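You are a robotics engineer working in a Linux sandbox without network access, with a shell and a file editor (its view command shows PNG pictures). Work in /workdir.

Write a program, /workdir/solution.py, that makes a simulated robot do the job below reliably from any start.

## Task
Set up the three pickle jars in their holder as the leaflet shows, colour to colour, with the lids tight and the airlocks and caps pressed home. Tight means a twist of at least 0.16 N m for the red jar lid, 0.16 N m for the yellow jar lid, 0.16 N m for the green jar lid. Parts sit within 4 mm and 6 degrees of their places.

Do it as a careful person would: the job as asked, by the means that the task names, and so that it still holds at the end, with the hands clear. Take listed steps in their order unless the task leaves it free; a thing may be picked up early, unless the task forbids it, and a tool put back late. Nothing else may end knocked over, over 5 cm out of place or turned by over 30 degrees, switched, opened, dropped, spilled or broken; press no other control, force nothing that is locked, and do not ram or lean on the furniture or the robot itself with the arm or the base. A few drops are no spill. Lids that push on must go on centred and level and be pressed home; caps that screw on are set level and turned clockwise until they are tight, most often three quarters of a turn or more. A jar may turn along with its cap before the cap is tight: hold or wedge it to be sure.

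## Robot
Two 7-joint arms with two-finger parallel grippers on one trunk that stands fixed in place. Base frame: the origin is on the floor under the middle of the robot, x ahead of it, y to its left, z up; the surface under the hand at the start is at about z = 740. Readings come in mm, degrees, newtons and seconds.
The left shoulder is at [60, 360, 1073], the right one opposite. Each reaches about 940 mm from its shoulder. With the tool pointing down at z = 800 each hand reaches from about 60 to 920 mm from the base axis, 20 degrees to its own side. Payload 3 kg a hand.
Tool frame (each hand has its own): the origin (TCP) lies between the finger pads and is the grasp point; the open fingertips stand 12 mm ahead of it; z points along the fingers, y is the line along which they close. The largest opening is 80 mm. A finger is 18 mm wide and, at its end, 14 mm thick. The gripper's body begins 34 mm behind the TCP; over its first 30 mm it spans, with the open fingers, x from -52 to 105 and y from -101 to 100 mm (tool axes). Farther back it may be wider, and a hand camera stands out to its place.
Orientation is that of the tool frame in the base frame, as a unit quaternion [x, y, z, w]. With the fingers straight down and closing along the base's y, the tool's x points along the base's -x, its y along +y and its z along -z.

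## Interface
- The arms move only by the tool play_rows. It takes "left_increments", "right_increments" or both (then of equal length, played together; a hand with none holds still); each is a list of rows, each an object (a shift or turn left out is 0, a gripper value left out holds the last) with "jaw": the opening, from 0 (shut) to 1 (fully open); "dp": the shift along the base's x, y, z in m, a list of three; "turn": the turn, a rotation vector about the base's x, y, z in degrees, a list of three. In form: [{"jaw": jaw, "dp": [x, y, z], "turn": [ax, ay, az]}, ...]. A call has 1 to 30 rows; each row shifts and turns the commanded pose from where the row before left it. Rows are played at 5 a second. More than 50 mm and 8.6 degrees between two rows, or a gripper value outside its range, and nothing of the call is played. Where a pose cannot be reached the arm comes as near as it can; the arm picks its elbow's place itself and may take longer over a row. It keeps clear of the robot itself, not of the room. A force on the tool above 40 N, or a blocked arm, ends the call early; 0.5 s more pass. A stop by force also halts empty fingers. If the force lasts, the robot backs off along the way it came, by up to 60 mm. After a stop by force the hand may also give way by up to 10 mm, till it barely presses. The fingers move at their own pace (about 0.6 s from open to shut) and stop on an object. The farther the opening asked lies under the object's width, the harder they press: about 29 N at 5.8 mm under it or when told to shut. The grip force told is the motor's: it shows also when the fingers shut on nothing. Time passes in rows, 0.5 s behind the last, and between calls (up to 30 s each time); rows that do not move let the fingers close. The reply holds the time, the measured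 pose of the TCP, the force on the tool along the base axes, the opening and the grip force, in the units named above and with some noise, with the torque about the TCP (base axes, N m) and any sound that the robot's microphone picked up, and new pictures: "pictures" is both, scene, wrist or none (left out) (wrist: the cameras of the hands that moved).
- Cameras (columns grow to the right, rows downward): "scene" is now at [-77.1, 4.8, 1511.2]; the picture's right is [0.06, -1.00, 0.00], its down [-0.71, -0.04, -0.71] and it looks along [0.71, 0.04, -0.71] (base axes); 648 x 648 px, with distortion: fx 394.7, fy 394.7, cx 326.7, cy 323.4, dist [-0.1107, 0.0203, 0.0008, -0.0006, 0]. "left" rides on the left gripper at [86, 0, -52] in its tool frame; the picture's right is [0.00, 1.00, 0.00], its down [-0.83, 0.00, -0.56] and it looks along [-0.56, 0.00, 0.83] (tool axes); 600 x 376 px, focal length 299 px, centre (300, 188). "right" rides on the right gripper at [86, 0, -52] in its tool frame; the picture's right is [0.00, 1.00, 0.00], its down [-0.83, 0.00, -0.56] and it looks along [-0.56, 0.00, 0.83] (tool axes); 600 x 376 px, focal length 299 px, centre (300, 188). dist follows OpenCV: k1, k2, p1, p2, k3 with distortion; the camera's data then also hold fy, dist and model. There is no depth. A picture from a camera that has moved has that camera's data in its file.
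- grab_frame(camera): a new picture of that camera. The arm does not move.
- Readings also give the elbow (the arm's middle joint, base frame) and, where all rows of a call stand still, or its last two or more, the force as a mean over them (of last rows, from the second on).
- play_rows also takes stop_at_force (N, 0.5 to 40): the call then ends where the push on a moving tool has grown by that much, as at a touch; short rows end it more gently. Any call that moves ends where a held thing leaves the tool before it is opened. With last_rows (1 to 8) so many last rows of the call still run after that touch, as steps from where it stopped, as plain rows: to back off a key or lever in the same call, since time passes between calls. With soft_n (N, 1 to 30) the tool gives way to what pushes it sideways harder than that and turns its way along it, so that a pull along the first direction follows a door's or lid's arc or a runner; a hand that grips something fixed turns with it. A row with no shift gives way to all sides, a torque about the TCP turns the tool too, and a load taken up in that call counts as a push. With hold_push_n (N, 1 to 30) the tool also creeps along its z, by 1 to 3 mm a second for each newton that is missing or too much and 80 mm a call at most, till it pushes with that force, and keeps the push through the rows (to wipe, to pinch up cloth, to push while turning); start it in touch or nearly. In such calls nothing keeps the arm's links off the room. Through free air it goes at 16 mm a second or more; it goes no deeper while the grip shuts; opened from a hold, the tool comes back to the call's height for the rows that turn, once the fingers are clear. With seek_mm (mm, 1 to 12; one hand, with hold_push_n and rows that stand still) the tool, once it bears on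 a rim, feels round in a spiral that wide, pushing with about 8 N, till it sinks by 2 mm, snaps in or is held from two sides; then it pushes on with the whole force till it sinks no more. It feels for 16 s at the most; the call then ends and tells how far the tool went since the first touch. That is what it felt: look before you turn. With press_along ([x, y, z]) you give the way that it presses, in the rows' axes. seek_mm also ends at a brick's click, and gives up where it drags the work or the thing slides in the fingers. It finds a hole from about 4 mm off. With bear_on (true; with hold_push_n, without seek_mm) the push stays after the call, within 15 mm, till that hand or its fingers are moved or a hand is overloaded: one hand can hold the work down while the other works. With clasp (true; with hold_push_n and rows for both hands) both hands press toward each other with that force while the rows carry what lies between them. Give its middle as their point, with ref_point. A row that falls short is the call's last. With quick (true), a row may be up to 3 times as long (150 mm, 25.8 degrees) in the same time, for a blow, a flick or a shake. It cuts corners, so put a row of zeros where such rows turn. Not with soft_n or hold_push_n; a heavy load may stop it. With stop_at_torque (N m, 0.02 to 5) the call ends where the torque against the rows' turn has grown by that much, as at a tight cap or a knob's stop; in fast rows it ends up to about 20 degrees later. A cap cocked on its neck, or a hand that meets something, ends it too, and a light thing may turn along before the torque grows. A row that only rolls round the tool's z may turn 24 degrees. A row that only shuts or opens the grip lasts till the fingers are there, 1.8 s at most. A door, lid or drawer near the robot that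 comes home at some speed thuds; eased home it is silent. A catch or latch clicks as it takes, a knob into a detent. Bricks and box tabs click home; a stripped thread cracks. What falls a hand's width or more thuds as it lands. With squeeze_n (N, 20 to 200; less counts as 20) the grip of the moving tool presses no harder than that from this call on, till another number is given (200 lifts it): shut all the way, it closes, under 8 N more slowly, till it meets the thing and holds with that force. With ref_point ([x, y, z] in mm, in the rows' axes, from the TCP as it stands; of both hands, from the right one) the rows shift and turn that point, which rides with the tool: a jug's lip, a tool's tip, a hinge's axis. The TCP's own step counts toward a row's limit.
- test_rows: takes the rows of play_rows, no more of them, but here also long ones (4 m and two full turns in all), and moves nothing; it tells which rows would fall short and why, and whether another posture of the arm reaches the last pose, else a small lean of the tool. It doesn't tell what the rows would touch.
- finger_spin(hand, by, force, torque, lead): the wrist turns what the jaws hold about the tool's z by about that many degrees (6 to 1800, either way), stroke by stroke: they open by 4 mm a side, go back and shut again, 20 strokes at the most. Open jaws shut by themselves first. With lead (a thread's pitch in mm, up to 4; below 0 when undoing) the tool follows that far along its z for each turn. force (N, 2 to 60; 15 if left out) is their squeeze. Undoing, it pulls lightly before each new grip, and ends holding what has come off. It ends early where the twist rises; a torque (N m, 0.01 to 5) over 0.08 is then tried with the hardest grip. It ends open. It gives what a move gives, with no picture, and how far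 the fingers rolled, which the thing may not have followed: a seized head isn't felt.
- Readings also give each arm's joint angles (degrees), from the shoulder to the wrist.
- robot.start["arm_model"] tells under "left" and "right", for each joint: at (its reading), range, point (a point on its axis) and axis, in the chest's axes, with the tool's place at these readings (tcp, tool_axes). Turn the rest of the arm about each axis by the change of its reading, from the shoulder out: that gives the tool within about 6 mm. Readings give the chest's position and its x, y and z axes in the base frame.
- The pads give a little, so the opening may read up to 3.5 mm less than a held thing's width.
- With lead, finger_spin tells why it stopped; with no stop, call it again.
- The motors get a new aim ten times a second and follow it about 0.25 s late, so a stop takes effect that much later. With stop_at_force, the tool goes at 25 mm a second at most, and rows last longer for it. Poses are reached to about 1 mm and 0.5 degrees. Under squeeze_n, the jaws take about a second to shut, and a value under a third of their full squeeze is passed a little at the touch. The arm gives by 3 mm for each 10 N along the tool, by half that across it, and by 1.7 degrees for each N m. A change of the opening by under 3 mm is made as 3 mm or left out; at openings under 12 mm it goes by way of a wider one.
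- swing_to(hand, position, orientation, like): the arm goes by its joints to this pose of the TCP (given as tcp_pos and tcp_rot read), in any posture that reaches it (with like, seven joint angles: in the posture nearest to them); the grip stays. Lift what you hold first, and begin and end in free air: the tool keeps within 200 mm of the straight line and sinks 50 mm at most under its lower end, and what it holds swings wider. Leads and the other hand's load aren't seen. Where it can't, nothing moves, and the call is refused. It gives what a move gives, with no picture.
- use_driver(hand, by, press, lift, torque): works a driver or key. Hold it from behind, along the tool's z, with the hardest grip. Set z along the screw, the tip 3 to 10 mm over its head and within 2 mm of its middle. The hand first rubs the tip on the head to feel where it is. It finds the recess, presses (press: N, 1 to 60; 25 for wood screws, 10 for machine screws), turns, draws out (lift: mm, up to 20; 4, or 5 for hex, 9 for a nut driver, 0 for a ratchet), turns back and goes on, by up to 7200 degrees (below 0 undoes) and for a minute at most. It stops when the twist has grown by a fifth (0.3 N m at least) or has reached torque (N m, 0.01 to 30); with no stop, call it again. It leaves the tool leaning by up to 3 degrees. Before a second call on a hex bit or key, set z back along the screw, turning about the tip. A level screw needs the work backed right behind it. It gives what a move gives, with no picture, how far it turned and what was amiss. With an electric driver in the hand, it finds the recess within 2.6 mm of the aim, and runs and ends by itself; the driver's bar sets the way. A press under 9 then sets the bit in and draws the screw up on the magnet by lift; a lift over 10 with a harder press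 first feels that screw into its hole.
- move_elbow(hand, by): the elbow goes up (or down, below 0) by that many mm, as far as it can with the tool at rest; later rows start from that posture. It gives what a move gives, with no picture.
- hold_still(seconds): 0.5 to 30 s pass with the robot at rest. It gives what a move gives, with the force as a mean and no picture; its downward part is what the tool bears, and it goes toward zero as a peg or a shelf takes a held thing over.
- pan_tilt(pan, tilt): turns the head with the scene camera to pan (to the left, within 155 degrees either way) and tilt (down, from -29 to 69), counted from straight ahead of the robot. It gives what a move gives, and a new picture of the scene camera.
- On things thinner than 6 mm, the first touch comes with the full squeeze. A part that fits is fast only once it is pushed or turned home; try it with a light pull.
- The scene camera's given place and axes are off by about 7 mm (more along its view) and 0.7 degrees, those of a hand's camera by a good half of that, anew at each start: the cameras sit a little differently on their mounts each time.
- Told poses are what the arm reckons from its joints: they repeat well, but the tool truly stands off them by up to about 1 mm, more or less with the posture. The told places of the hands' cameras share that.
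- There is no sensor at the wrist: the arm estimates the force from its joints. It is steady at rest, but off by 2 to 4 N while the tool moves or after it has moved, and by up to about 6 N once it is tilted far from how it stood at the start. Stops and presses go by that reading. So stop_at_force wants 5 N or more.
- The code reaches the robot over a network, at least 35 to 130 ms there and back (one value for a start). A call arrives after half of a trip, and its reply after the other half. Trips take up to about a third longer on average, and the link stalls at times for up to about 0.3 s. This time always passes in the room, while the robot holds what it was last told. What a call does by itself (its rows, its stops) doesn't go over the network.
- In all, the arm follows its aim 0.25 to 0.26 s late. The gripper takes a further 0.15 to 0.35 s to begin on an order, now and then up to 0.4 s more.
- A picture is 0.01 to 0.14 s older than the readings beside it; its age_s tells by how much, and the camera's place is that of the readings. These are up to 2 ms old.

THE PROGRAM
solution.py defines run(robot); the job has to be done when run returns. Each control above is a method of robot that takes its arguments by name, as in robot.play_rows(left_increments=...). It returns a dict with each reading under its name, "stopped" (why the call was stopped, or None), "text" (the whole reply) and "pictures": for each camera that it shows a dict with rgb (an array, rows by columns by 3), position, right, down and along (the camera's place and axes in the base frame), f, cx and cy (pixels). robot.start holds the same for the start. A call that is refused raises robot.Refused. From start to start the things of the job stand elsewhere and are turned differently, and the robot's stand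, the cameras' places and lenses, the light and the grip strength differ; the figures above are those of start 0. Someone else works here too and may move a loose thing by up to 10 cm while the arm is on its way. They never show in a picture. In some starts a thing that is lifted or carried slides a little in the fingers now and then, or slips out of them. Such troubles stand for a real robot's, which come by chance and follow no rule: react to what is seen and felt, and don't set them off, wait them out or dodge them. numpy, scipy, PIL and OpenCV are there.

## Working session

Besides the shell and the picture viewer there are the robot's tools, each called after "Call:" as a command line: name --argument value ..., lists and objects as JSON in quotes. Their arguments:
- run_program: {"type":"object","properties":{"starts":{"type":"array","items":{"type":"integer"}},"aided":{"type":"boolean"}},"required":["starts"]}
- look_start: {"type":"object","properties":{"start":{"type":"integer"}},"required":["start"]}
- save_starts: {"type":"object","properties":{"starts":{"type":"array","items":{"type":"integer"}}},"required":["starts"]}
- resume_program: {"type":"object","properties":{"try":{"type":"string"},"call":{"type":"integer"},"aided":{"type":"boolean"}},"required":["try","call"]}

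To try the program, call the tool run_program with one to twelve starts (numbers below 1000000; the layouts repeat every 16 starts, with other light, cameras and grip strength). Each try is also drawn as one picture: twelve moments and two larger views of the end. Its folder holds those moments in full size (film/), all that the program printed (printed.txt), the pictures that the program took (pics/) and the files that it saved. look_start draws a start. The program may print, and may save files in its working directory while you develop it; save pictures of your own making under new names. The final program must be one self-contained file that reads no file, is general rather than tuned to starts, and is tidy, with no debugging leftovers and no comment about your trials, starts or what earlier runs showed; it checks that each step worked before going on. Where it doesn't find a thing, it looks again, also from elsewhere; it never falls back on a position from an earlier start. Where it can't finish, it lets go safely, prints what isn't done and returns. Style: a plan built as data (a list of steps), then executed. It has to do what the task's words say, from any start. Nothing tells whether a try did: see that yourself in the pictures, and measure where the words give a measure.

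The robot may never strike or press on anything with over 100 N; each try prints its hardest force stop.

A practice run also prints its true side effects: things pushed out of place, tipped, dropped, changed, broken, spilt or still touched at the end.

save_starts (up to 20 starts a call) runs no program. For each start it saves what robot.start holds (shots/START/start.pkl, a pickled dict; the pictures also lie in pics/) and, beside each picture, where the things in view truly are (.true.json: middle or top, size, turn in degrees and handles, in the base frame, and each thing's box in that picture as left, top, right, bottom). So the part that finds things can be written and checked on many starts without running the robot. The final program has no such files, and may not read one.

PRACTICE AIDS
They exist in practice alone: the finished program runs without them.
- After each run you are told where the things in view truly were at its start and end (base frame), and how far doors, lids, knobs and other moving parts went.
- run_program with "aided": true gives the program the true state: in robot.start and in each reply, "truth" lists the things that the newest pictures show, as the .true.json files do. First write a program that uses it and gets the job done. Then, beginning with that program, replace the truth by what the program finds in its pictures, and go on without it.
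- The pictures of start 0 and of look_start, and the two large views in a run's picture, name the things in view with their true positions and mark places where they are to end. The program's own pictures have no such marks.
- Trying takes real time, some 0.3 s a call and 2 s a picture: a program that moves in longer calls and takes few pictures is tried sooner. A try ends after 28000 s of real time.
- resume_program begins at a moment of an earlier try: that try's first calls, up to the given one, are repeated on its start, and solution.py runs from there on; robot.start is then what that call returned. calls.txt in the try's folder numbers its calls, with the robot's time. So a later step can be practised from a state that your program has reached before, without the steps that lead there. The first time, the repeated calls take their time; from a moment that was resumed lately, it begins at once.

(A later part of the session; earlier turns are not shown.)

Call:
run_program --starts '[101,102,103,104,105,106,107,108]' --aided true

```text
start 101: the program ran to its end; ended at 803 s after 471 calls; force stops 0; side effects: none; picture: runs/018_start101/film.png
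truly, at the start (base frame, mm): oak jar holder middle [690.0, 70.0, 757.0], turned -90.0 degrees; red label jar middle [515.0, 127.0, 799.0], turned 164.0 degrees; glass weight middle [591.0, 343.0, 753.0], turned -51.0 degrees; yellow label jar middle [944.0, 412.0, 799.0], turned -80.0 degrees; glass weight middle [672.0, 387.0, 753.0], turned 144.0 degrees; green label jar middle [775.0, 287.0, 799.0], turned -147.0 degrees; glass weight middle [812.0, 114.0, 753.0], turned 164.0 degrees; red jar lid middle [464.0, -139.0, 750.0], turned -56.0 degrees; red airlock middle [555.0, -22.0, 756.0], turned 125.0 degrees; red airlock cap middle [648.0, 261.0, 746.0], turned -164.0 degrees; yellow jar lid middle [596.0, -149.0, 750.0], turned 87.0 degrees; yellow airlock middle [783.0, -380.0, 756.0], turned -87.0 degrees; yellow airlock cap middle [715.0, -362.0, 746.0], turned 101.0 degrees; green jar lid middle [658.0, -244.0, 750.0], turned -110.0 degrees; green airlock middle [561.0, -255.0, 756.0], turned -115.0 degrees; green airlock cap middle [628.0, -383.0, 746.0], turned 57.0 degrees
truly, at the end (base frame, mm): oak jar holder middle [690.0, 70.0, 757.0], turned -90.0 degrees; red label jar middle [690.0, 165.0, 808.0], turned -180.0 degrees; glass weight middle [691.0, -25.0, 846.0], turned -82.0 degrees; yellow label jar middle [690.0, 70.0, 808.0], turned -89.0 degrees; glass weight middle [690.0, 165.0, 846.0], turned 132.0 degrees; green label jar middle [690.0, -25.0, 808.0], turned 180.0 degrees; glass weight middle [690.0, 71.0, 846.0], turned 150.0 degrees; red jar lid middle [690.0, 165.0, 865.0], turned -116.0 degrees; red airlock middle [690.0, 165.0, 908.0], turned 178.0 degrees; red airlock cap middle [690.0, 165.0, 950.0], turned -120.0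 degrees; yellow jar lid middle [690.0, 70.0, 865.0], turned 14.0 degrees; yellow airlock middle [690.0, 70.0, 908.0], turned 179.0 degrees; yellow airlock cap middle [690.0, 70.0, 950.0], turned 115.0 degrees; green jar lid middle [690.0, -25.0, 865.0], turned 175.0 degrees; green airlock middle [690.0, -26.0, 908.0], turned -104.0 degrees; green airlock cap middle [690.0, -25.0, 950.0], turned 86.0 degrees
All three jars are set up.
cpu 92 views 93 calls 471 t 802.7

start 102: the program ran to its end; ended at 1081 s after 713 calls; force stops 0; side effects: none; picture: runs/018_start102/film.png
truly, at the start (base frame, mm): oak jar holder middle [781.0, 68.0, 757.0], turned -88.0 degrees; red label jar middle [467.0, 397.0, 799.0], turned -127.0 degrees; glass weight middle [665.0, 228.0, 753.0], turned -62.0 degrees; yellow label jar middle [533.0, 232.0, 799.0], turned -163.0 degrees; glass weight middle [546.0, 48.0, 753.0], turned -126.0 degrees; green label jar middle [796.0, 406.0, 799.0], turned -95.0 degrees; glass weight middle [563.0, 426.0, 753.0], turned -111.0 degrees; red jar lid middle [400.0, -126.0, 750.0], turned 137.0 degrees; red airlock middle [845.0, -339.0, 756.0], turned -102.0 degrees; red airlock cap middle [678.0, -19.0, 746.0], turned 87.0 degrees; yellow jar lid middle [611.0, -143.0, 750.0], turned 30.0 degrees; yellow airlock middle [558.0, -301.0, 756.0], turned -124.0 degrees; yellow airlock cap middle [533.0, -387.0, 746.0], turned 175.0 degrees; green jar lid middle [716.0, -211.0, 750.0], turned -89.0 degrees; green airlock middle [715.0, -330.0, 756.0], turned 68.0 degrees; green airlock cap middle [556.0, -30.0, 746.0], turned -86.0 degrees
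truly, at the end (base frame, mm): oak jar holder middle [781.0, 67.0, 757.0], turned -88.0 degrees; red label jar middle [777.0, 162.0, 808.0], turned -87.0 degrees; glass weight middle [780.0, 67.0, 846.0], turned -73.0 degrees; yellow label jar middle [781.0, 67.0, 808.0], turned -178.0 degrees; glass weight middle [776.0, 163.0, 846.0], turned -110.0 degrees; green label jar middle [785.0, -27.0, 808.0], turned -87.0 degrees; glass weight middle [785.0, -26.0, 846.0], turned -129.0 degrees; red jar lid middle [777.0, 162.0, 865.0], turned 95.0 degrees; red airlock middle [777.0, 162.0, 908.0], turned -178.0 degrees; red airlock cap middle [777.0, 162.0, 950.0], turned 88.0 degrees; yellow jar lid middle [781.0, 67.0, 865.0], turned -43.0 degrees; yellow airlock middle [780.0, 67.0, 908.0], turned -163.0 degrees; yellow airlock cap middle [781.0, 67.0, 950.0], turned 163.0 degrees; green jar lid middle [785.0, -27.0, 865.0], turned -161.0 degrees; green airlock middle [785.0, -27.0, 908.0], turned -118.0 degrees; green airlock cap middle [785.0, -27.0, 950.0], turned -101.0 degrees
press the yellow cap onto its airlock: the yellow cap could not be lined up with its seat
press the yellow cap onto its airlock: the left arm fell short of its aim
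All three jars are set up.
cpu 106 views 138 calls 713 t 1081.0

start 103: the program ran to its end; ended at 821 s after 514 calls; force stops 0; side effects: none; picture: runs/018_start103/film.png
truly, at the start (base frame, mm): oak jar holder middle [643.0, 45.0, 757.0], turned -95.0 degrees; red label jar middle [821.0, 303.0, 799.0], turned 38.0 degrees; glass weight middle [513.0, 12.0, 753.0], turned -25.0 degrees; yellow label jar middle [512.0, 232.0, 799.0], turned 20.0 degrees; glass weight middle [430.0, 287.0, 753.0], turned 177.0 degrees; green label jar middle [650.0, 339.0, 799.0], turned -92.0 degrees; glass weight middle [633.0, 257.0, 753.0], turned 58.0 degrees; red jar lid middle [574.0, -372.0, 750.0], turned -86.0 degrees; red airlock middle [622.0, -469.0, 756.0], turned 59.0 degrees; red airlock cap middle [400.0, 12.0, 746.0], turned -163.0 degrees; yellow jar lid middle [578.0, -189.0, 750.0], turned -100.0 degrees; yellow airlock middle [464.0, -206.0, 756.0], turned -116.0 degrees; yellow airlock cap middle [450.0, -313.0, 746.0], turned -90.0 degrees; green jar lid middle [623.0, -283.0, 750.0], turned -108.0 degrees; green airlock middle [753.0, 54.0, 756.0], turned -92.0 degrees; green airlock cap middle [825.0, -337.0, 746.0], turned 74.0 degrees
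truly, at the end (base frame, mm): oak jar holder middle [643.0, 45.0, 757.0], turned -95.0 degrees; red label jar middle [651.0, 139.0, 808.0], turned -4.0 degrees; yellow label jar middle [642.0, 45.0, 808.0], turned -4.0 degrees; glass weight middle [634.0, -50.0, 846.0], turned 143.0 degrees; green label jar middle [634.0, -50.0, 808.0], turned -95.0 degrees; glass weight middle [642.0, 45.0, 846.0], turned 103.0 degrees; red jar lid middle [651.0, 139.0, 865.0], turned -121.0 degrees; red airlock middle [651.0, 139.0, 908.0], turned 174.0 degrees; red airlock cap middle [651.0, 139.0, 950.0], turned -139.0 degrees; yellow jar lid middle [642.0, 45.0, 865.0], turned -164.0 degrees; yellow airlock middle [642.0, 45.0, 908.0], turned 40.0 degrees; yellow airlock cap middle [642.0, 45.0, 950.0], turned -51.0 degrees; green jar lid middle [634.0, -50.0, 865.0], turned -173.0 degrees; green airlock middle [634.0, -50.0, 908.0], turned -59.0 degrees; green airlock cap middle [634.0, -50.0, 950.0], turned 98.0 degrees
All three jars are set up.
cpu 95 views 99 calls 514 t 821.1

start 104: the program ran to its end; ended at 621 s after 373 calls; force stops 0; side effects: pickle lock yellow is still touched; picture: runs/018_start104/film.png
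truly, at the start (base frame, mm): oak jar holder middle [713.0, 135.0, 757.0], turned -89.0 degrees; red label jar middle [710.0, 411.0, 799.0], turned 72.0 degrees; glass weight middle [480.0, 450.0, 753.0], turned -133.0 degrees; yellow label jar middle [521.0, 212.0, 799.0], turned -84.0 degrees; glass weight middle [841.0, 214.0, 753.0], turned -115.0 degrees; green label jar middle [831.0, 437.0, 799.0], turned 156.0 degrees; glass weight middle [509.0, 332.0, 753.0], turned 81.0 degrees; red jar lid middle [740.0, -389.0, 750.0], turned -11.0 degrees; red airlock middle [515.0, -147.0, 756.0], turned -40.0 degrees; red airlock cap middle [634.0, -62.0, 746.0], turned 153.0 degrees; yellow jar lid middle [550.0, 81.0, 750.0], turned 73.0 degrees; yellow airlock middle [744.0, -185.0, 756.0], turned -150.0 degrees; yellow airlock cap middle [564.0, -240.0, 746.0], turned -179.0 degrees; green jar lid middle [517.0, -51.0, 750.0], turned 8.0 degrees; green airlock middle [861.0, 70.0, 756.0], turned -38.0 degrees; green airlock cap middle [609.0, 212.0, 746.0], turned -175.0 degrees
truly, at the end (base frame, mm): oak jar holder middle [712.0, 135.0, 757.0], turned -89.0 degrees; red label jar middle [711.0, 230.0, 808.0], turned 89.0 degrees; glass weight middle [713.0, 40.0, 846.0], turned -152.0 degrees; yellow label jar middle [712.0, 135.0, 808.0], turned -88.0 degrees; glass weight middle [712.0, 134.0, 846.0], turned -114.0 degrees; green label jar middle [713.0, 40.0, 808.0], turned 91.0 degrees; glass weight middle [710.0, 229.0, 846.0], turned 85.0 degrees; red jar lid middle [711.0, 230.0, 865.0], turned -57.0 degrees; red airlock middle [515.0, -147.0, 756.0], turned -40.0 degrees; red airlock cap middle [634.0, -62.0, 746.0], turned 153.0 degrees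; yellow jar lid middle [712.0, 135.0, 865.0], turned -16.0 degrees; yellow airlock middle [366.0, -500.0, 1091.0], turned 0.0 degrees; yellow airlock cap middle [564.0, -240.0, 746.0], turned -179.0 degrees; green jar lid middle [713.0, 40.0, 865.0], turned -77.0 degrees; green airlock middle [401.0, -163.0, 756.0], turned -29.0 degrees; green airlock cap middle [609.0, 212.0, 746.0], turned -175.0 degrees
press the yellow airlock into its lid: the yellow airlock does not show in the fingers as it should
press the yellow airlock into its lid: there is no place to put the yellow airlock down
press the yellow airlock into its lid: there is no place to put the yellow airlock down
press the yellow airlock into its lid: there is no place to put the yellow airlock down
press the yellow airlock into its lid: there is no place to put the yellow airlock down
press the yellow airlock into its lid: there is no place to put the yellow airlock down
press the yellow airlock into its lid: there is no place to put the yellow airlock down
press the yellow airlock into its lid: there is no place to put the yellow airlock down
let go: there is no place to put the yellow airlock down
Not done: press the yellow airlock into its lid; press the red airlock into its lid; press the green airlock into its lid; press the yellow cap onto its airlock
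cpu 75 views 73 calls 373 t 620.7

start 105: the program ran to its end; ended at 1238 s after 807 calls; force stops 0; side effects: none; picture: runs/018_start105/film.png
truly, at the start (base frame, mm): oak jar holder middle [714.0, 95.0, 757.0], turned -91.0 degrees; red label jar middle [688.0, 486.0, 799.0], turned 131.0 degrees; glass weight middle [483.0, 87.0, 753.0], turned 52.0 degrees; yellow label jar middle [962.0, 382.0, 799.0], turned -74.0 degrees; glass weight middle [570.0, 411.0, 753.0], turned -169.0 degrees; green label jar middle [405.0, 187.0, 799.0], turned -156.0 degrees; glass weight middle [586.0, 317.0, 753.0], turned -76.0 degrees; red jar lid middle [875.0, -153.0, 750.0], turned 76.0 degrees; red airlock middle [825.0, 79.0, 756.0], turned 126.0 degrees; red airlock cap middle [509.0, 167.0, 746.0], turned -89.0 degrees; yellow jar lid middle [688.0, -114.0, 750.0], turned 89.0 degrees; yellow airlock middle [470.0, -228.0, 756.0], turned 91.0 degrees; yellow airlock cap middle [581.0, -213.0, 746.0], turned 22.0 degrees; green jar lid middle [575.0, -103.0, 750.0], turned -165.0 degrees; green airlock middle [732.0, -294.0, 756.0], turned -85.0 degrees; green airlock cap middle [627.0, -330.0, 746.0], turned -7.0 degrees
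truly, at the end (base frame, mm): oak jar holder middle [714.0, 95.0, 757.0], turned -91.0 degrees; red label jar middle [716.0, 190.0, 808.0], turned 90.0 degrees; glass weight middle [715.0, 189.0, 846.0], turned 68.0 degrees; yellow label jar middle [714.0, 95.0, 808.0], turned 89.0 degrees; glass weight middle [712.0, 1.0, 846.0], turned 156.0 degrees; green label jar middle [712.0, 0.0, 808.0], turned 180.0 degrees; red jar lid middle [716.0, 190.0, 865.0], turned 5.0 degrees; red airlock middle [716.0, 190.0, 908.0], turned 133.0 degrees; red airlock cap middle [716.0, 190.0, 950.0], turned -90.0 degrees; yellow jar lid middle [714.0, 95.0, 865.0], turned -2.0 degrees; yellow airlock middle [714.0, 95.0, 908.0], turned -164.0 degrees; yellow airlock cap middle [714.0, 95.0, 950.0], turned 50.0 degrees; green jar lid middle [712.0, 0.0, 865.0], turned 105.0 degrees; green airlock middle [712.0, 0.0, 908.0], turned 45.0 degrees; green airlock cap middle [646.0, 174.0, 759.0], turned -162.0 degrees
stand the yellow jar in its pocket: the hand met something over the yellow jar
stand the yellow jar in its pocket: the yellow jar slipped out of the fingers
press the green airlock into its lid: the green airlock slipped out of the fingers
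press the green cap onto its airlock: the green cap slipped out of the fingers
press the green cap onto its airlock: no way was found to bring the green cap to its seat
press the green cap onto its airlock: no way was found to bring the green cap to its seat
press the green cap onto its airlock: no way was found to bring the green cap to its seat
press the green cap onto its airlock: no way was found to bring the green cap to its seat
press the green cap onto its airlock: no way was found to bring the green cap to its seat
press the green cap onto its airlock: no way was found to bring the green cap to its seat
press the green cap onto its airlock: no way was found to bring the green cap to its seat
Not done: press the green cap onto its airlock; look the jars over
cpu 132 views 144 calls 807 t 1237.8

start 106: the program ran to its end; ended at 811 s after 520 calls; force stops 0; side effects: none; picture: runs/018_start106/film.png
truly, at the start (base frame, mm): oak jar holder middle [622.0, -10.0, 757.0], turned -91.0 degrees; red label jar middle [508.0, 159.0, 799.0], turned -106.0 degrees; glass weight middle [489.0, 333.0, 753.0], turned -119.0 degrees; yellow label jar middle [649.0, 457.0, 799.0], turned -92.0 degrees; glass weight middle [438.0, 38.0, 753.0], turned 136.0 degrees; green label jar middle [635.0, 269.0, 799.0], turned -34.0 degrees; glass weight middle [730.0, 255.0, 753.0], turned 128.0 degrees; red jar lid middle [518.0, -440.0, 750.0], turned 113.0 degrees; red airlock middle [734.0, -154.0, 756.0], turned -40.0 degrees; red airlock cap middle [576.0, -261.0, 746.0], turned 149.0 degrees; yellow jar lid middle [735.0, 62.0, 750.0], turned -165.0 degrees; yellow airlock middle [505.0, -131.0, 756.0], turned -21.0 degrees; yellow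 airlock cap middle [658.0, -350.0, 746.0], turned 97.0 degrees; green jar lid middle [482.0, -230.0, 750.0], turned 149.0 degrees; green airlock middle [504.0, -59.0, 756.0], turned 105.0 degrees; green airlock cap middle [915.0, -393.0, 746.0], turned 121.0 degrees
truly, at the end (base frame, mm): oak jar holder middle [622.0, -10.0, 757.0], turned -91.0 degrees; red label jar middle [624.0, 84.0, 808.0], turned -90.0 degrees; glass weight middle [620.0, -106.0, 846.0], turned -156.0 degrees; yellow label jar middle [622.0, -11.0, 808.0], turned -90.0 degrees; glass weight middle [621.0, -10.0, 846.0], turned 136.0 degrees; green label jar middle [619.0, -106.0, 808.0], turned -91.0 degrees; red jar lid middle [624.0, 84.0, 865.0], turned 69.0 degrees; red airlock middle [624.0, 84.0, 908.0], turned 29.0 degrees; red airlock cap middle [576.0, -261.0, 746.0], turned 149.0 degrees; yellow jar lid middle [622.0, -11.0, 865.0], turned 120.0 degrees; yellow airlock middle [622.0, -11.0, 908.0], turned -41.0 degrees; yellow airlock cap middle [658.0, -350.0, 746.0], turned 97.0 degrees; green jar lid middle [619.0, -106.0, 865.0], turned 55.0 degrees; green airlock middle [407.0, 251.0, 756.0], turned 94.0 degrees
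press the yellow airlock into its lid: the yellow airlock slipped out of the fingers
press the green airlock into its lid: the right arm fell short of its aim
press the green airlock into its lid: the right arm fell short of its aim
press the green airlock into its lid: the right arm fell short of its aim
press the green airlock into its lid: the right arm fell short of its aim
press the green airlock into its lid: the right arm fell short of its aim
press the green airlock into its lid: the right arm fell short of its aim
press the green airlock into its lid: the right arm fell short of its aim
press the green airlock into its lid: the right arm fell short of its aim
withdraw: the right arm fell short of its aim
withdraw: the right arm fell short of its aim
withdraw: the right arm fell short of its aim
Not done: press the green airlock into its lid; press the yellow cap onto its airlock; press the red cap onto its airlock; press the green cap onto its airlock;
cpu 119 views 88 calls 520 t 811.4

start 107: the program ran to its end; ended at 959 s after 583 calls; force stops 0; side effects: none; picture: runs/018_start107/film.png
truly, at the start (base frame, mm): oak jar holder middle [761.0, 14.0, 757.0], turned -91.0 degrees; red label jar middle [731.0, 431.0, 799.0], turned 58.0 degrees; yellow label jar middle [603.0, 98.0, 799.0], turned 81.0 degrees; glass weight middle [943.0, 352.0, 753.0], turned -165.0 degrees; green label jar middle [715.0, 214.0, 799.0], turned 103.0 degrees; glass weight middle [696.0, 337.0, 753.0], turned 61.0 degrees; red jar lid middle [581.0, -255.0, 750.0], turned 0.0 degrees; red airlock middle [864.0, -81.0, 756.0], turned 73.0 degrees; red airlock cap middle [521.0, -156.0, 746.0], turned 70.0 degrees; yellow jar lid middle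 [690.0, -388.0, 750.0], turned -1.0 degrees; yellow airlock middle [641.0, -145.0, 756.0], turned 50.0 degrees; yellow airlock cap middle [546.0, -21.0, 746.0], turned 61.0 degrees; green jar lid middle [721.0, -287.0, 750.0], turned -157.0 degrees; green airlock middle [817.0, -451.0, 756.0], turned -39.0 degrees; green airlock cap middle [558.0, -345.0, 746.0], turned -161.0 degrees; airlock rack middle [840.0, -280.0, 749.0], turned -90.0 degrees
truly, at the end (base frame, mm): oak jar holder middle [761.0, 14.0, 757.0], turned -91.0 degrees; red label jar middle [763.0, 109.0, 808.0], turned 0.0 degrees; glass weight middle [760.0, 13.0, 846.0], turned 118.0 degrees; yellow label jar middle [761.0, 14.0, 808.0], turned 89.0 degrees; glass weight middle [762.0, 109.0, 846.0], turned 110.0 degrees; green label jar middle [758.0, -81.0, 808.0], turned 90.0 degrees; glass weight middle [758.0, -81.0, 846.0], turned 47.0 degrees; red jar lid middle [763.0, 109.0, 865.0], turned -61.0 degrees; red airlock middle [763.0, 109.0, 908.0], turned 177.0 degrees; red airlock cap middle [763.0, 109.0, 950.0], turned 99.0 degrees; yellow jar lid middle [761.0, 14.0, 865.0], turned -56.0 degrees; yellow airlock middle [760.0, 14.0, 908.0], turned 180.0 degrees; yellow airlock cap middle [761.0, 14.0, 950.0], turned 74.0 degrees; green jar lid middle [758.0, -81.0, 865.0], turned 128.0 degrees; green airlock middle [758.0, -81.0, 908.0], turned 179.0 degrees; green airlock cap middle [758.0, -81.0, 950.0], turned -148.0 degrees
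All three jars are set up.
cpu 107 views 110 calls 583 t 959.1

start 108: the program ran to its end; ended at 1129 s after 735 calls; force stops 0; side effects: none; picture: runs/018_start108/film.png
truly, at the start (base frame, mm): oak jar holder middle [649.0, -8.0, 757.0], turned -88.0 degrees; red label jar middle [478.0, 106.0, 799.0], turned 139.0 degrees; glass weight middle [745.0, 445.0, 753.0], turned -5.0 degrees; yellow label jar middle [536.0, 396.0, 799.0], turned -48.0 degrees; glass weight middle [597.0, 283.0, 753.0], turned -58.0 degrees; green label jar middle [774.0, 310.0, 799.0], turned -141.0 degrees; glass weight middle [360.0, 110.0, 753.0], turned -101.0 degrees; red jar lid middle [578.0, -426.0, 750.0], turned 25.0 degrees; red airlock middle [815.0, -265.0, 756.0], turned -93.0 degrees; red airlock cap middle [761.0, 131.0, 746.0], turned -110.0 degrees; yellow jar lid middle [493.0, -308.0, 750.0], turned 180.0 degrees; yellow airlock middle [844.0, -406.0, 756.0], turned -65.0 degrees; yellow airlock cap middle [758.0, -457.0, 746.0], turned 6.0 degrees; green jar lid middle [647.0, -262.0, 750.0], turned 30.0 degrees; green airlock middle [764.0, -96.0, 756.0], turned 89.0 degrees; green airlock cap middle [505.0, 12.0, 746.0], turned 96.0 degrees
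truly, at the end (base frame, mm): oak jar holder middle [649.0, -8.0, 757.0], turned -88.0 degrees; red label jar middle [646.0, 87.0, 808.0], turned 92.0 degrees; yellow label jar middle [649.0, -8.0, 808.0], turned -87.0 degrees; glass weight middle [648.0, -7.0, 846.0], turned -84.0 degrees; green label jar middle [651.0, -103.0, 808.0], turned 91.0 degrees; glass weight middle [651.0, -103.0, 846.0], turned -131.0 degrees; red jar lid middle [646.0, 87.0, 865.0], turned -16.0 degrees; red airlock middle [646.0, 87.0, 908.0], turned 32.0 degrees; yellow jar lid middle [649.0, -8.0, 865.0], turned 107.0 degrees; yellow airlock middle [649.0, -8.0, 908.0], turned -44.0 degrees; yellow airlock cap middle [758.0, -457.0, 746.0], turned 6.0 degrees; green jar lid middle [651.0, -103.0, 865.0], turned -44.0 degrees; green airlock cap middle [505.0, 12.0, 746.0], turned 96.0 degrees
stand the green jar in its pocket: the holder is nowhere to be seen
press the green airlock into its lid: swing_to was refused: it found no way there; nothing moved
press the green airlock into its lid: swing_to was refused: it found no way there; nothing moved
press the green airlock into its lid: swing_to was refused: it found no way there; nothing moved
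press the green airlock into its lid: swing_to was refused: it found no way there; nothing moved
press the green airlock into its lid: swing_to was refused: it found no way there; nothing moved
press the green airlock into its lid: swing_to was refused: it found no way there; nothing moved
press the green airlock into its lid: swing_to was refused: it found no way there; nothing moved
press the green airlock into its lid: swing_to was refused: it found no way there; nothing moved
Not done: press the green airlock into its lid; press the yellow cap onto its airlock; press the red cap onto its airlock; press the green cap onto its airlock;
cpu 152 views 133 calls 735 t 1111.6
```

```bash
cd /workdir; wc -l dev/src/*.py solution.py; ls runs | tail -20
```

```text
   293 dev/src/10_geometry.py
   401 dev/src/20_vision.py
   137 dev/src/30_reach.py
   209 dev/src/40_hand.py
   256 dev/src/50_planner.py
   216 dev/src/60_scene.py
   329 dev/src/70_job.py
  1912 solution.py
  3753 total
012_start15
013_start5
014_start5
015_start0
015_start11
015_start12
015_start3
015_start7
015_start9
016_start0
016_start7
017_start0
018_start101
018_start102
018_start103
018_start104
018_start105
018_start106
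018_start107
018_start108
```

```bash
cd /workdir; cat dev/src/00*.py dev/src/10_geometry.py 2>/dev/null
```

```text
"""Set up three pickle jars in their holder: jars, weights, lids, airlocks, caps.

Everything is found with the two hand cameras, by fitting the outlines of coloured models to
the pictures. Lengths are in mm, angles in degrees, poses are 4 x 4 matrices in the base frame.
"""
from collections import Counter
from collections.abc import Callable
from dataclasses import dataclass, replace
from functools import cache, cached_property, partial
from itertools import product

import cv2
import numpy as np
from scipy.spatial.transform import Rotation

TABLE = 740.0
HANDS = ("left", "right")
COLOURS = ("red", "yellow", "green")
UP = np.array([0.0, 0.0, 1.0])
WORK_AREA = ((250.0, 1080.0), (-640.0, 700.0))


# ---------------------------------------------------------------- poses

def spin(axis, degrees):
    """The rotation matrix for a turn about an axis."""
    axis = np.asarray(axis, float)
    return Rotation.from_rotvec(axis / np.linalg.norm(axis) * degrees, degrees=True).as_matrix()


def turned(yaw=0.0, tilt=0.0):
    """A tilt about y, then a yaw about z."""
    (cy, ct), (sy, st) = np.cos(np.radians([yaw, tilt])), np.sin(np.radians([yaw, tilt]))
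    return np.array([[cy * ct, -sy, cy * st], [sy * ct, cy, sy * st], [-st, 0.0, ct]])


def pointing(yaw=0.0, tilt=0.0):
    """The tool pointing down; a positive tilt swings the fingers to the camera's side."""
    return turned(yaw, tilt + 180.0)


def pose_of(position=(0.0, 0.0, 0.0), rotation=np.eye(3)):
    pose = np.eye(4)
    pose[:3, :3], pose[:3, 3] = rotation, position
    return pose


def shifted(pose, by):
    """Poses moved by vectors; either may be a stack."""
    by = np.asarray(by, float)
    change = np.zeros(by.shape[:-1] + (4, 4))
    change[..., :3, 3] = by
    return pose + change


def at_height(pose, z):
    return shifted(pose, UP * (z - pose[2, 3]))


def inverse(pose):
    return pose_of(-pose[:3, 3] @ pose[:3, :3], pose[:3, :3].T)


def apply(pose, points):
    """Points given in a pose's frame, in the frame outside; the pose may be a stack."""
    origin = pose[..., :3, 3] if pose.ndim == 2 else pose[..., None, :3, 3]
    return np.asarray(points, float) @ np.swapaxes(pose[..., :3, :3], -1, -2) + origin


def rotation_vector(matrix):
    return Rotation.from_matrix(matrix).as_rotvec(degrees=True)


def apart(a, b):
    """How far two poses lie from each other: (mm, degrees)."""
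    return (np.linalg.norm(a[:3, 3] - b[:3, 3]),
            np.linalg.norm(rotation_vector(a[:3, :3] @ b[:3, :3].T)))


def heading(vector):
    return np.degrees(np.arctan2(vector[1], vector[0]))


def lean(pose):
    """The angle between a thing's own axis and the vertical."""
    return np.degrees(np.arccos(np.clip(pose[2, 2], -1.0, 1.0)))


def wrapped(degrees):
    return (degrees + 180.0) % 360.0 - 180.0


def ramp(value, low, high):
    return np.clip((value - low) / (high - low), 0.0, 1.0)


# ---------------------------------------------------------------- the things

def rings(*profile, count=40):
    """Points on circles round z, given as (radius, height)."""
    angle = np.arange(count) * 2 * np.pi / count
    return np.concatenate([np.c_[r * np.cos(angle), r * np.sin(angle), np.full(count, float(z))]
                           for r, z in profile])


def corners(xs, ys, zs):
    return np.array(list(product(xs, ys, zs)), float)


def shell(xs, ys, zs, step=10.0):
    """Points all over the faces of a box."""
    spans = [np.linspace(a, b, int(np.ceil((b - a) / step)) + 1) for a, b in (xs, ys, zs)]
    points = corners(*spans)
    return points[((points == points.min(0)) | (points == points.max(0))).any(1)]


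@dataclass
class Patch:
    """A convex piece of one tint ("{}": the thing's colour). Higher layers hide lower ones."""
    tint: str
    points: np.ndarray
    facing: np.ndarray = None
    layer: int = 0
    least_slant: float = 0.2


@dataclass
class Rim:
    """A circle on a round wall, with the tint above (side 1) or below it (side -1)."""
    tint: str
    radius: float
    height: float
    side: int


@dataclass
class Grip:
    """A stretch of a thing by which it can be taken."""
    width: float
    low: float
    high: float
    cost: float = 0.0
    slant: float = 180.0           # the most that the fingers may lean from the thing's top
    final: bool = True             # whether the thing can go into its seat held so
    leans: tuple = (0, 180)        # how the thing may lie to be taken so
    backs: tuple = (0, 3, 6)       # how far the TCP may stop short of the thing's axis


@dataclass
class Seat:
    """How a part sits on the one before it."""
    host: str
    height: float                  # of its origin over the host's
    depth: float                   # how far it goes in
    slant: float                   # the most that the hand may lean as it puts it in
    proud: float = 3.0             # the most that it stands out when it is merely set in


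@dataclass
class Shape:
    """A kind of thing. Its origin is the middle of its foot as it stands when assembled."""
    patches: list
    solid: np.ndarray
    anchors: tuple = (0,)          # the patches whose blobs suggest where it is
    rests: tuple = (0,)            # the leans at which it can lie; the first is the usual one
    round: bool = True
    rims: tuple = ()
    grips: tuple = ()
    seat: Seat = None

    def __post_init__(self):
        self.height = self.solid[:, 2].max()
        self.middle = UP * self.height / 2
        self.radius = np.linalg.norm(self.solid - self.middle, axis=1).max()

    def resting(self, xy, rotation, support=TABLE):
        """The pose with its middle over xy and its lowest point on the support."""
        foot = (self.solid @ rotation[2]).min()
        return pose_of([*(xy - (rotation @ self.middle)[:2]), support - foot], rotation)


POCKET = {"red": -95.0, "yellow": 0.0, "green": 95.0}
LEAFLET_FACE = turned(0, 27)
AIRLOCK_PROFILE = ((3.3, 0), (5, 4.5), (5, 12.5), (8.9, 12.6), (8.9, 21), (16, 33), (16, 90))

SHAPES = {
    "holder": Shape(
        [Patch(f"{c} print", corners((x - 24, x + 24), (-44.5, -35.5), (34.3,)), UP, 1)
         for c, x in POCKET.items()]
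        + [Patch("oak", np.r_[corners((-148, 148), (-43, 43), (34,)),
                              corners((-143, 143), (-48, 48), (34,))], UP)],
        shell((-148, 148), (-48, 48), (0, 34)), anchors=(0, 1, 2), round=False),
    "rack": Shape(
        [Patch("pale", corners((-85, 85), (-26, 26), (18,)), UP)],
        shell((-85, 85), (-26, 26), (0, 18)), round=False),
    "leaflet": Shape(
        [Patch("paper", corners((0,), (-210, 210), (0, 297)) @ LEAFLET_FACE.T, -LEAFLET_FACE[:, 0])],
        np.r_[shell((-1, -1), (-212, 212), (0, 297)) @ LEAFLET_FACE.T,
              shell((130, 195), (-212, 212), (265, 265))], round=False),
    "jar": Shape(
        [Patch("{} print", corners((29.2,), (-20, 20), (46, 70)) @ turned(a).T, turned(a)[:, 0])
         for a in (0, 90, 180, 270)],
        np.r_[shell((-29, 29), (-29, 29), (0, 84)),
              rings((28, 91), (26, 98), (26, 108), (26, 118), count=24)],
        rests=(0, 90), round=False,
        grips=(Grip(54, 99, 118, leans=(0, 30)),
               Grip(58, 28, 83, final=False, leans=(30, 180), backs=(15, 18, 21))),
        seat=Seat("holder", 9, 25, 45)),
    "weight": Shape(
        [Patch("glass", rings((19.7, 0), (21.5, 1.8), (21.5, 10.6), (20.3, 11.8))),
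         Patch("glass", rings((7, 11.8), (7, 25.8), (5.8, 27), count=20))],
        np.r_[rings((21.5, 0), (21.5, 11), (12, 11), count=24), rings((7, 19), (7, 27), count=12)],
        rests=(0, 90, 132, 180),
        grips=(Grip(14, 12.5, 27, slant=90), Grip(43, 0, 11, final=False)), seat=Seat("jar", 84, 34, 15)),
    "lid": Shape(
        [Patch("{}", rings((29.6, 0), (29.6, 15))),
         Patch("black", rings((10, 15), (10, 19), count=24), UP, 1, -0.02)],
        np.r_[rings((29.5, 0), (29.5, 15), (20, 15), count=32), rings((10, 19), count=12)],
        rests=(0, 90, 168, 180),
        grips=(Grip(59, 0, 19),), seat=Seat("jar", 106, 12, 35, 9)),
    "airlock": Shape(
        [Patch("{}", rings(*AIRLOCK_PROFILE[4:6])),
         Patch("{}", rings(*AIRLOCK_PROFILE[3:5], count=24)),
         Patch("grey", rings(*AIRLOCK_PROFILE[5:])),
         Patch("grey", rings(*AIRLOCK_PROFILE[:3], count=16))],
        np.r_[rings(*AIRLOCK_PROFILE[:5], count=12),
              rings(*[(16, z) for z in np.linspace(33, 90, 8)], (8, 90), count=16)],
        rests=(90, 180),
        rims=(Rim("{}", 16, 33, -1), Rim("{}", 16.2, 57.3, 1), Rim("{}", 16.2, 59.2, -1)),
        grips=(Grip(32, 41, 73), Grip(32, 49, 81, 0.3), Grip(32, 57, 89, 1.0)),
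        seat=Seat("lid", 8, 11, 65, 4.5)),
    "cap": Shape(
        [Patch("{}", rings((18.9, 0), (18.9, 11.8), (17.7, 13)))],
        rings((19, 0), (19, 13), (9, 13), count=24),
        rests=(0, 90, 180),
        grips=(Grip(38, 0, 13),), seat=Seat("airlock", 80.3, 10, 50, 6)),
}


@dataclass(eq=False)
class Thing:
    kind: str
    colour: str = None
    pose: np.ndarray = None        # None while its place is not known
    placed: bool = False           # in its seat
    fast: bool = False             # screwed tight or snapped in, if it is made for that
    trace: np.ndarray = None       # where it was before it went astray

    @property
    def shape(self):
        return SHAPES[self.kind]

    @property
    def name(self):
        return f"{self.colour} {self.kind}" if self.colour else self.kind

    @property
    def key(self):
        return self.kind, self.colour

    @property
    def middle(self):
        return apply(self.pose, self.shape.middle)

    @property
    def points(self):
        return apply(self.pose, self.shape.solid)

    def tint(self, part):
        return part.tint.format(self.colour)

    def at(self, pose):
        return replace(self, pose=pose)

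    def lose(self):
        if self.pose is not None:
            self.trace = np.r_[self.middle[:2], TABLE + 10]
        self.pose, self.placed, self.fast = None, False, False


# The hand as boxes in the tool frame: (x range, y range, z range).
HAND_BODY = [((-23, 23), (-102, 102), (-100, -34)), ((-52, -23), (-19, 19), (-82, -45)),
             ((23, 80), (-8, 8), (-100, -66)), ((76, 97), (-15, 15), (-86, -49)),
             ((97, 113), (-15, 15), (-86, -62)), ((-47, 47), (-95, 102), (-170, -100))]
CAMERA = np.array([86.0, 0.0, -52.0])
CAMERA_ALONG = np.array([-0.56, 0.0, 0.83])


def finger_boxes(opening):
    pieces = [(9, 0, 14, (-2, 12)), (10, 0, 20, (-12, -2)), (11, 4, 27, (-36, -12))]
    return [((-x, x), sorted(side * (opening / 2 + y) for y in (near, far)), zs)
            for side in (-1, 1) for x, near, far, zs in pieces]
```

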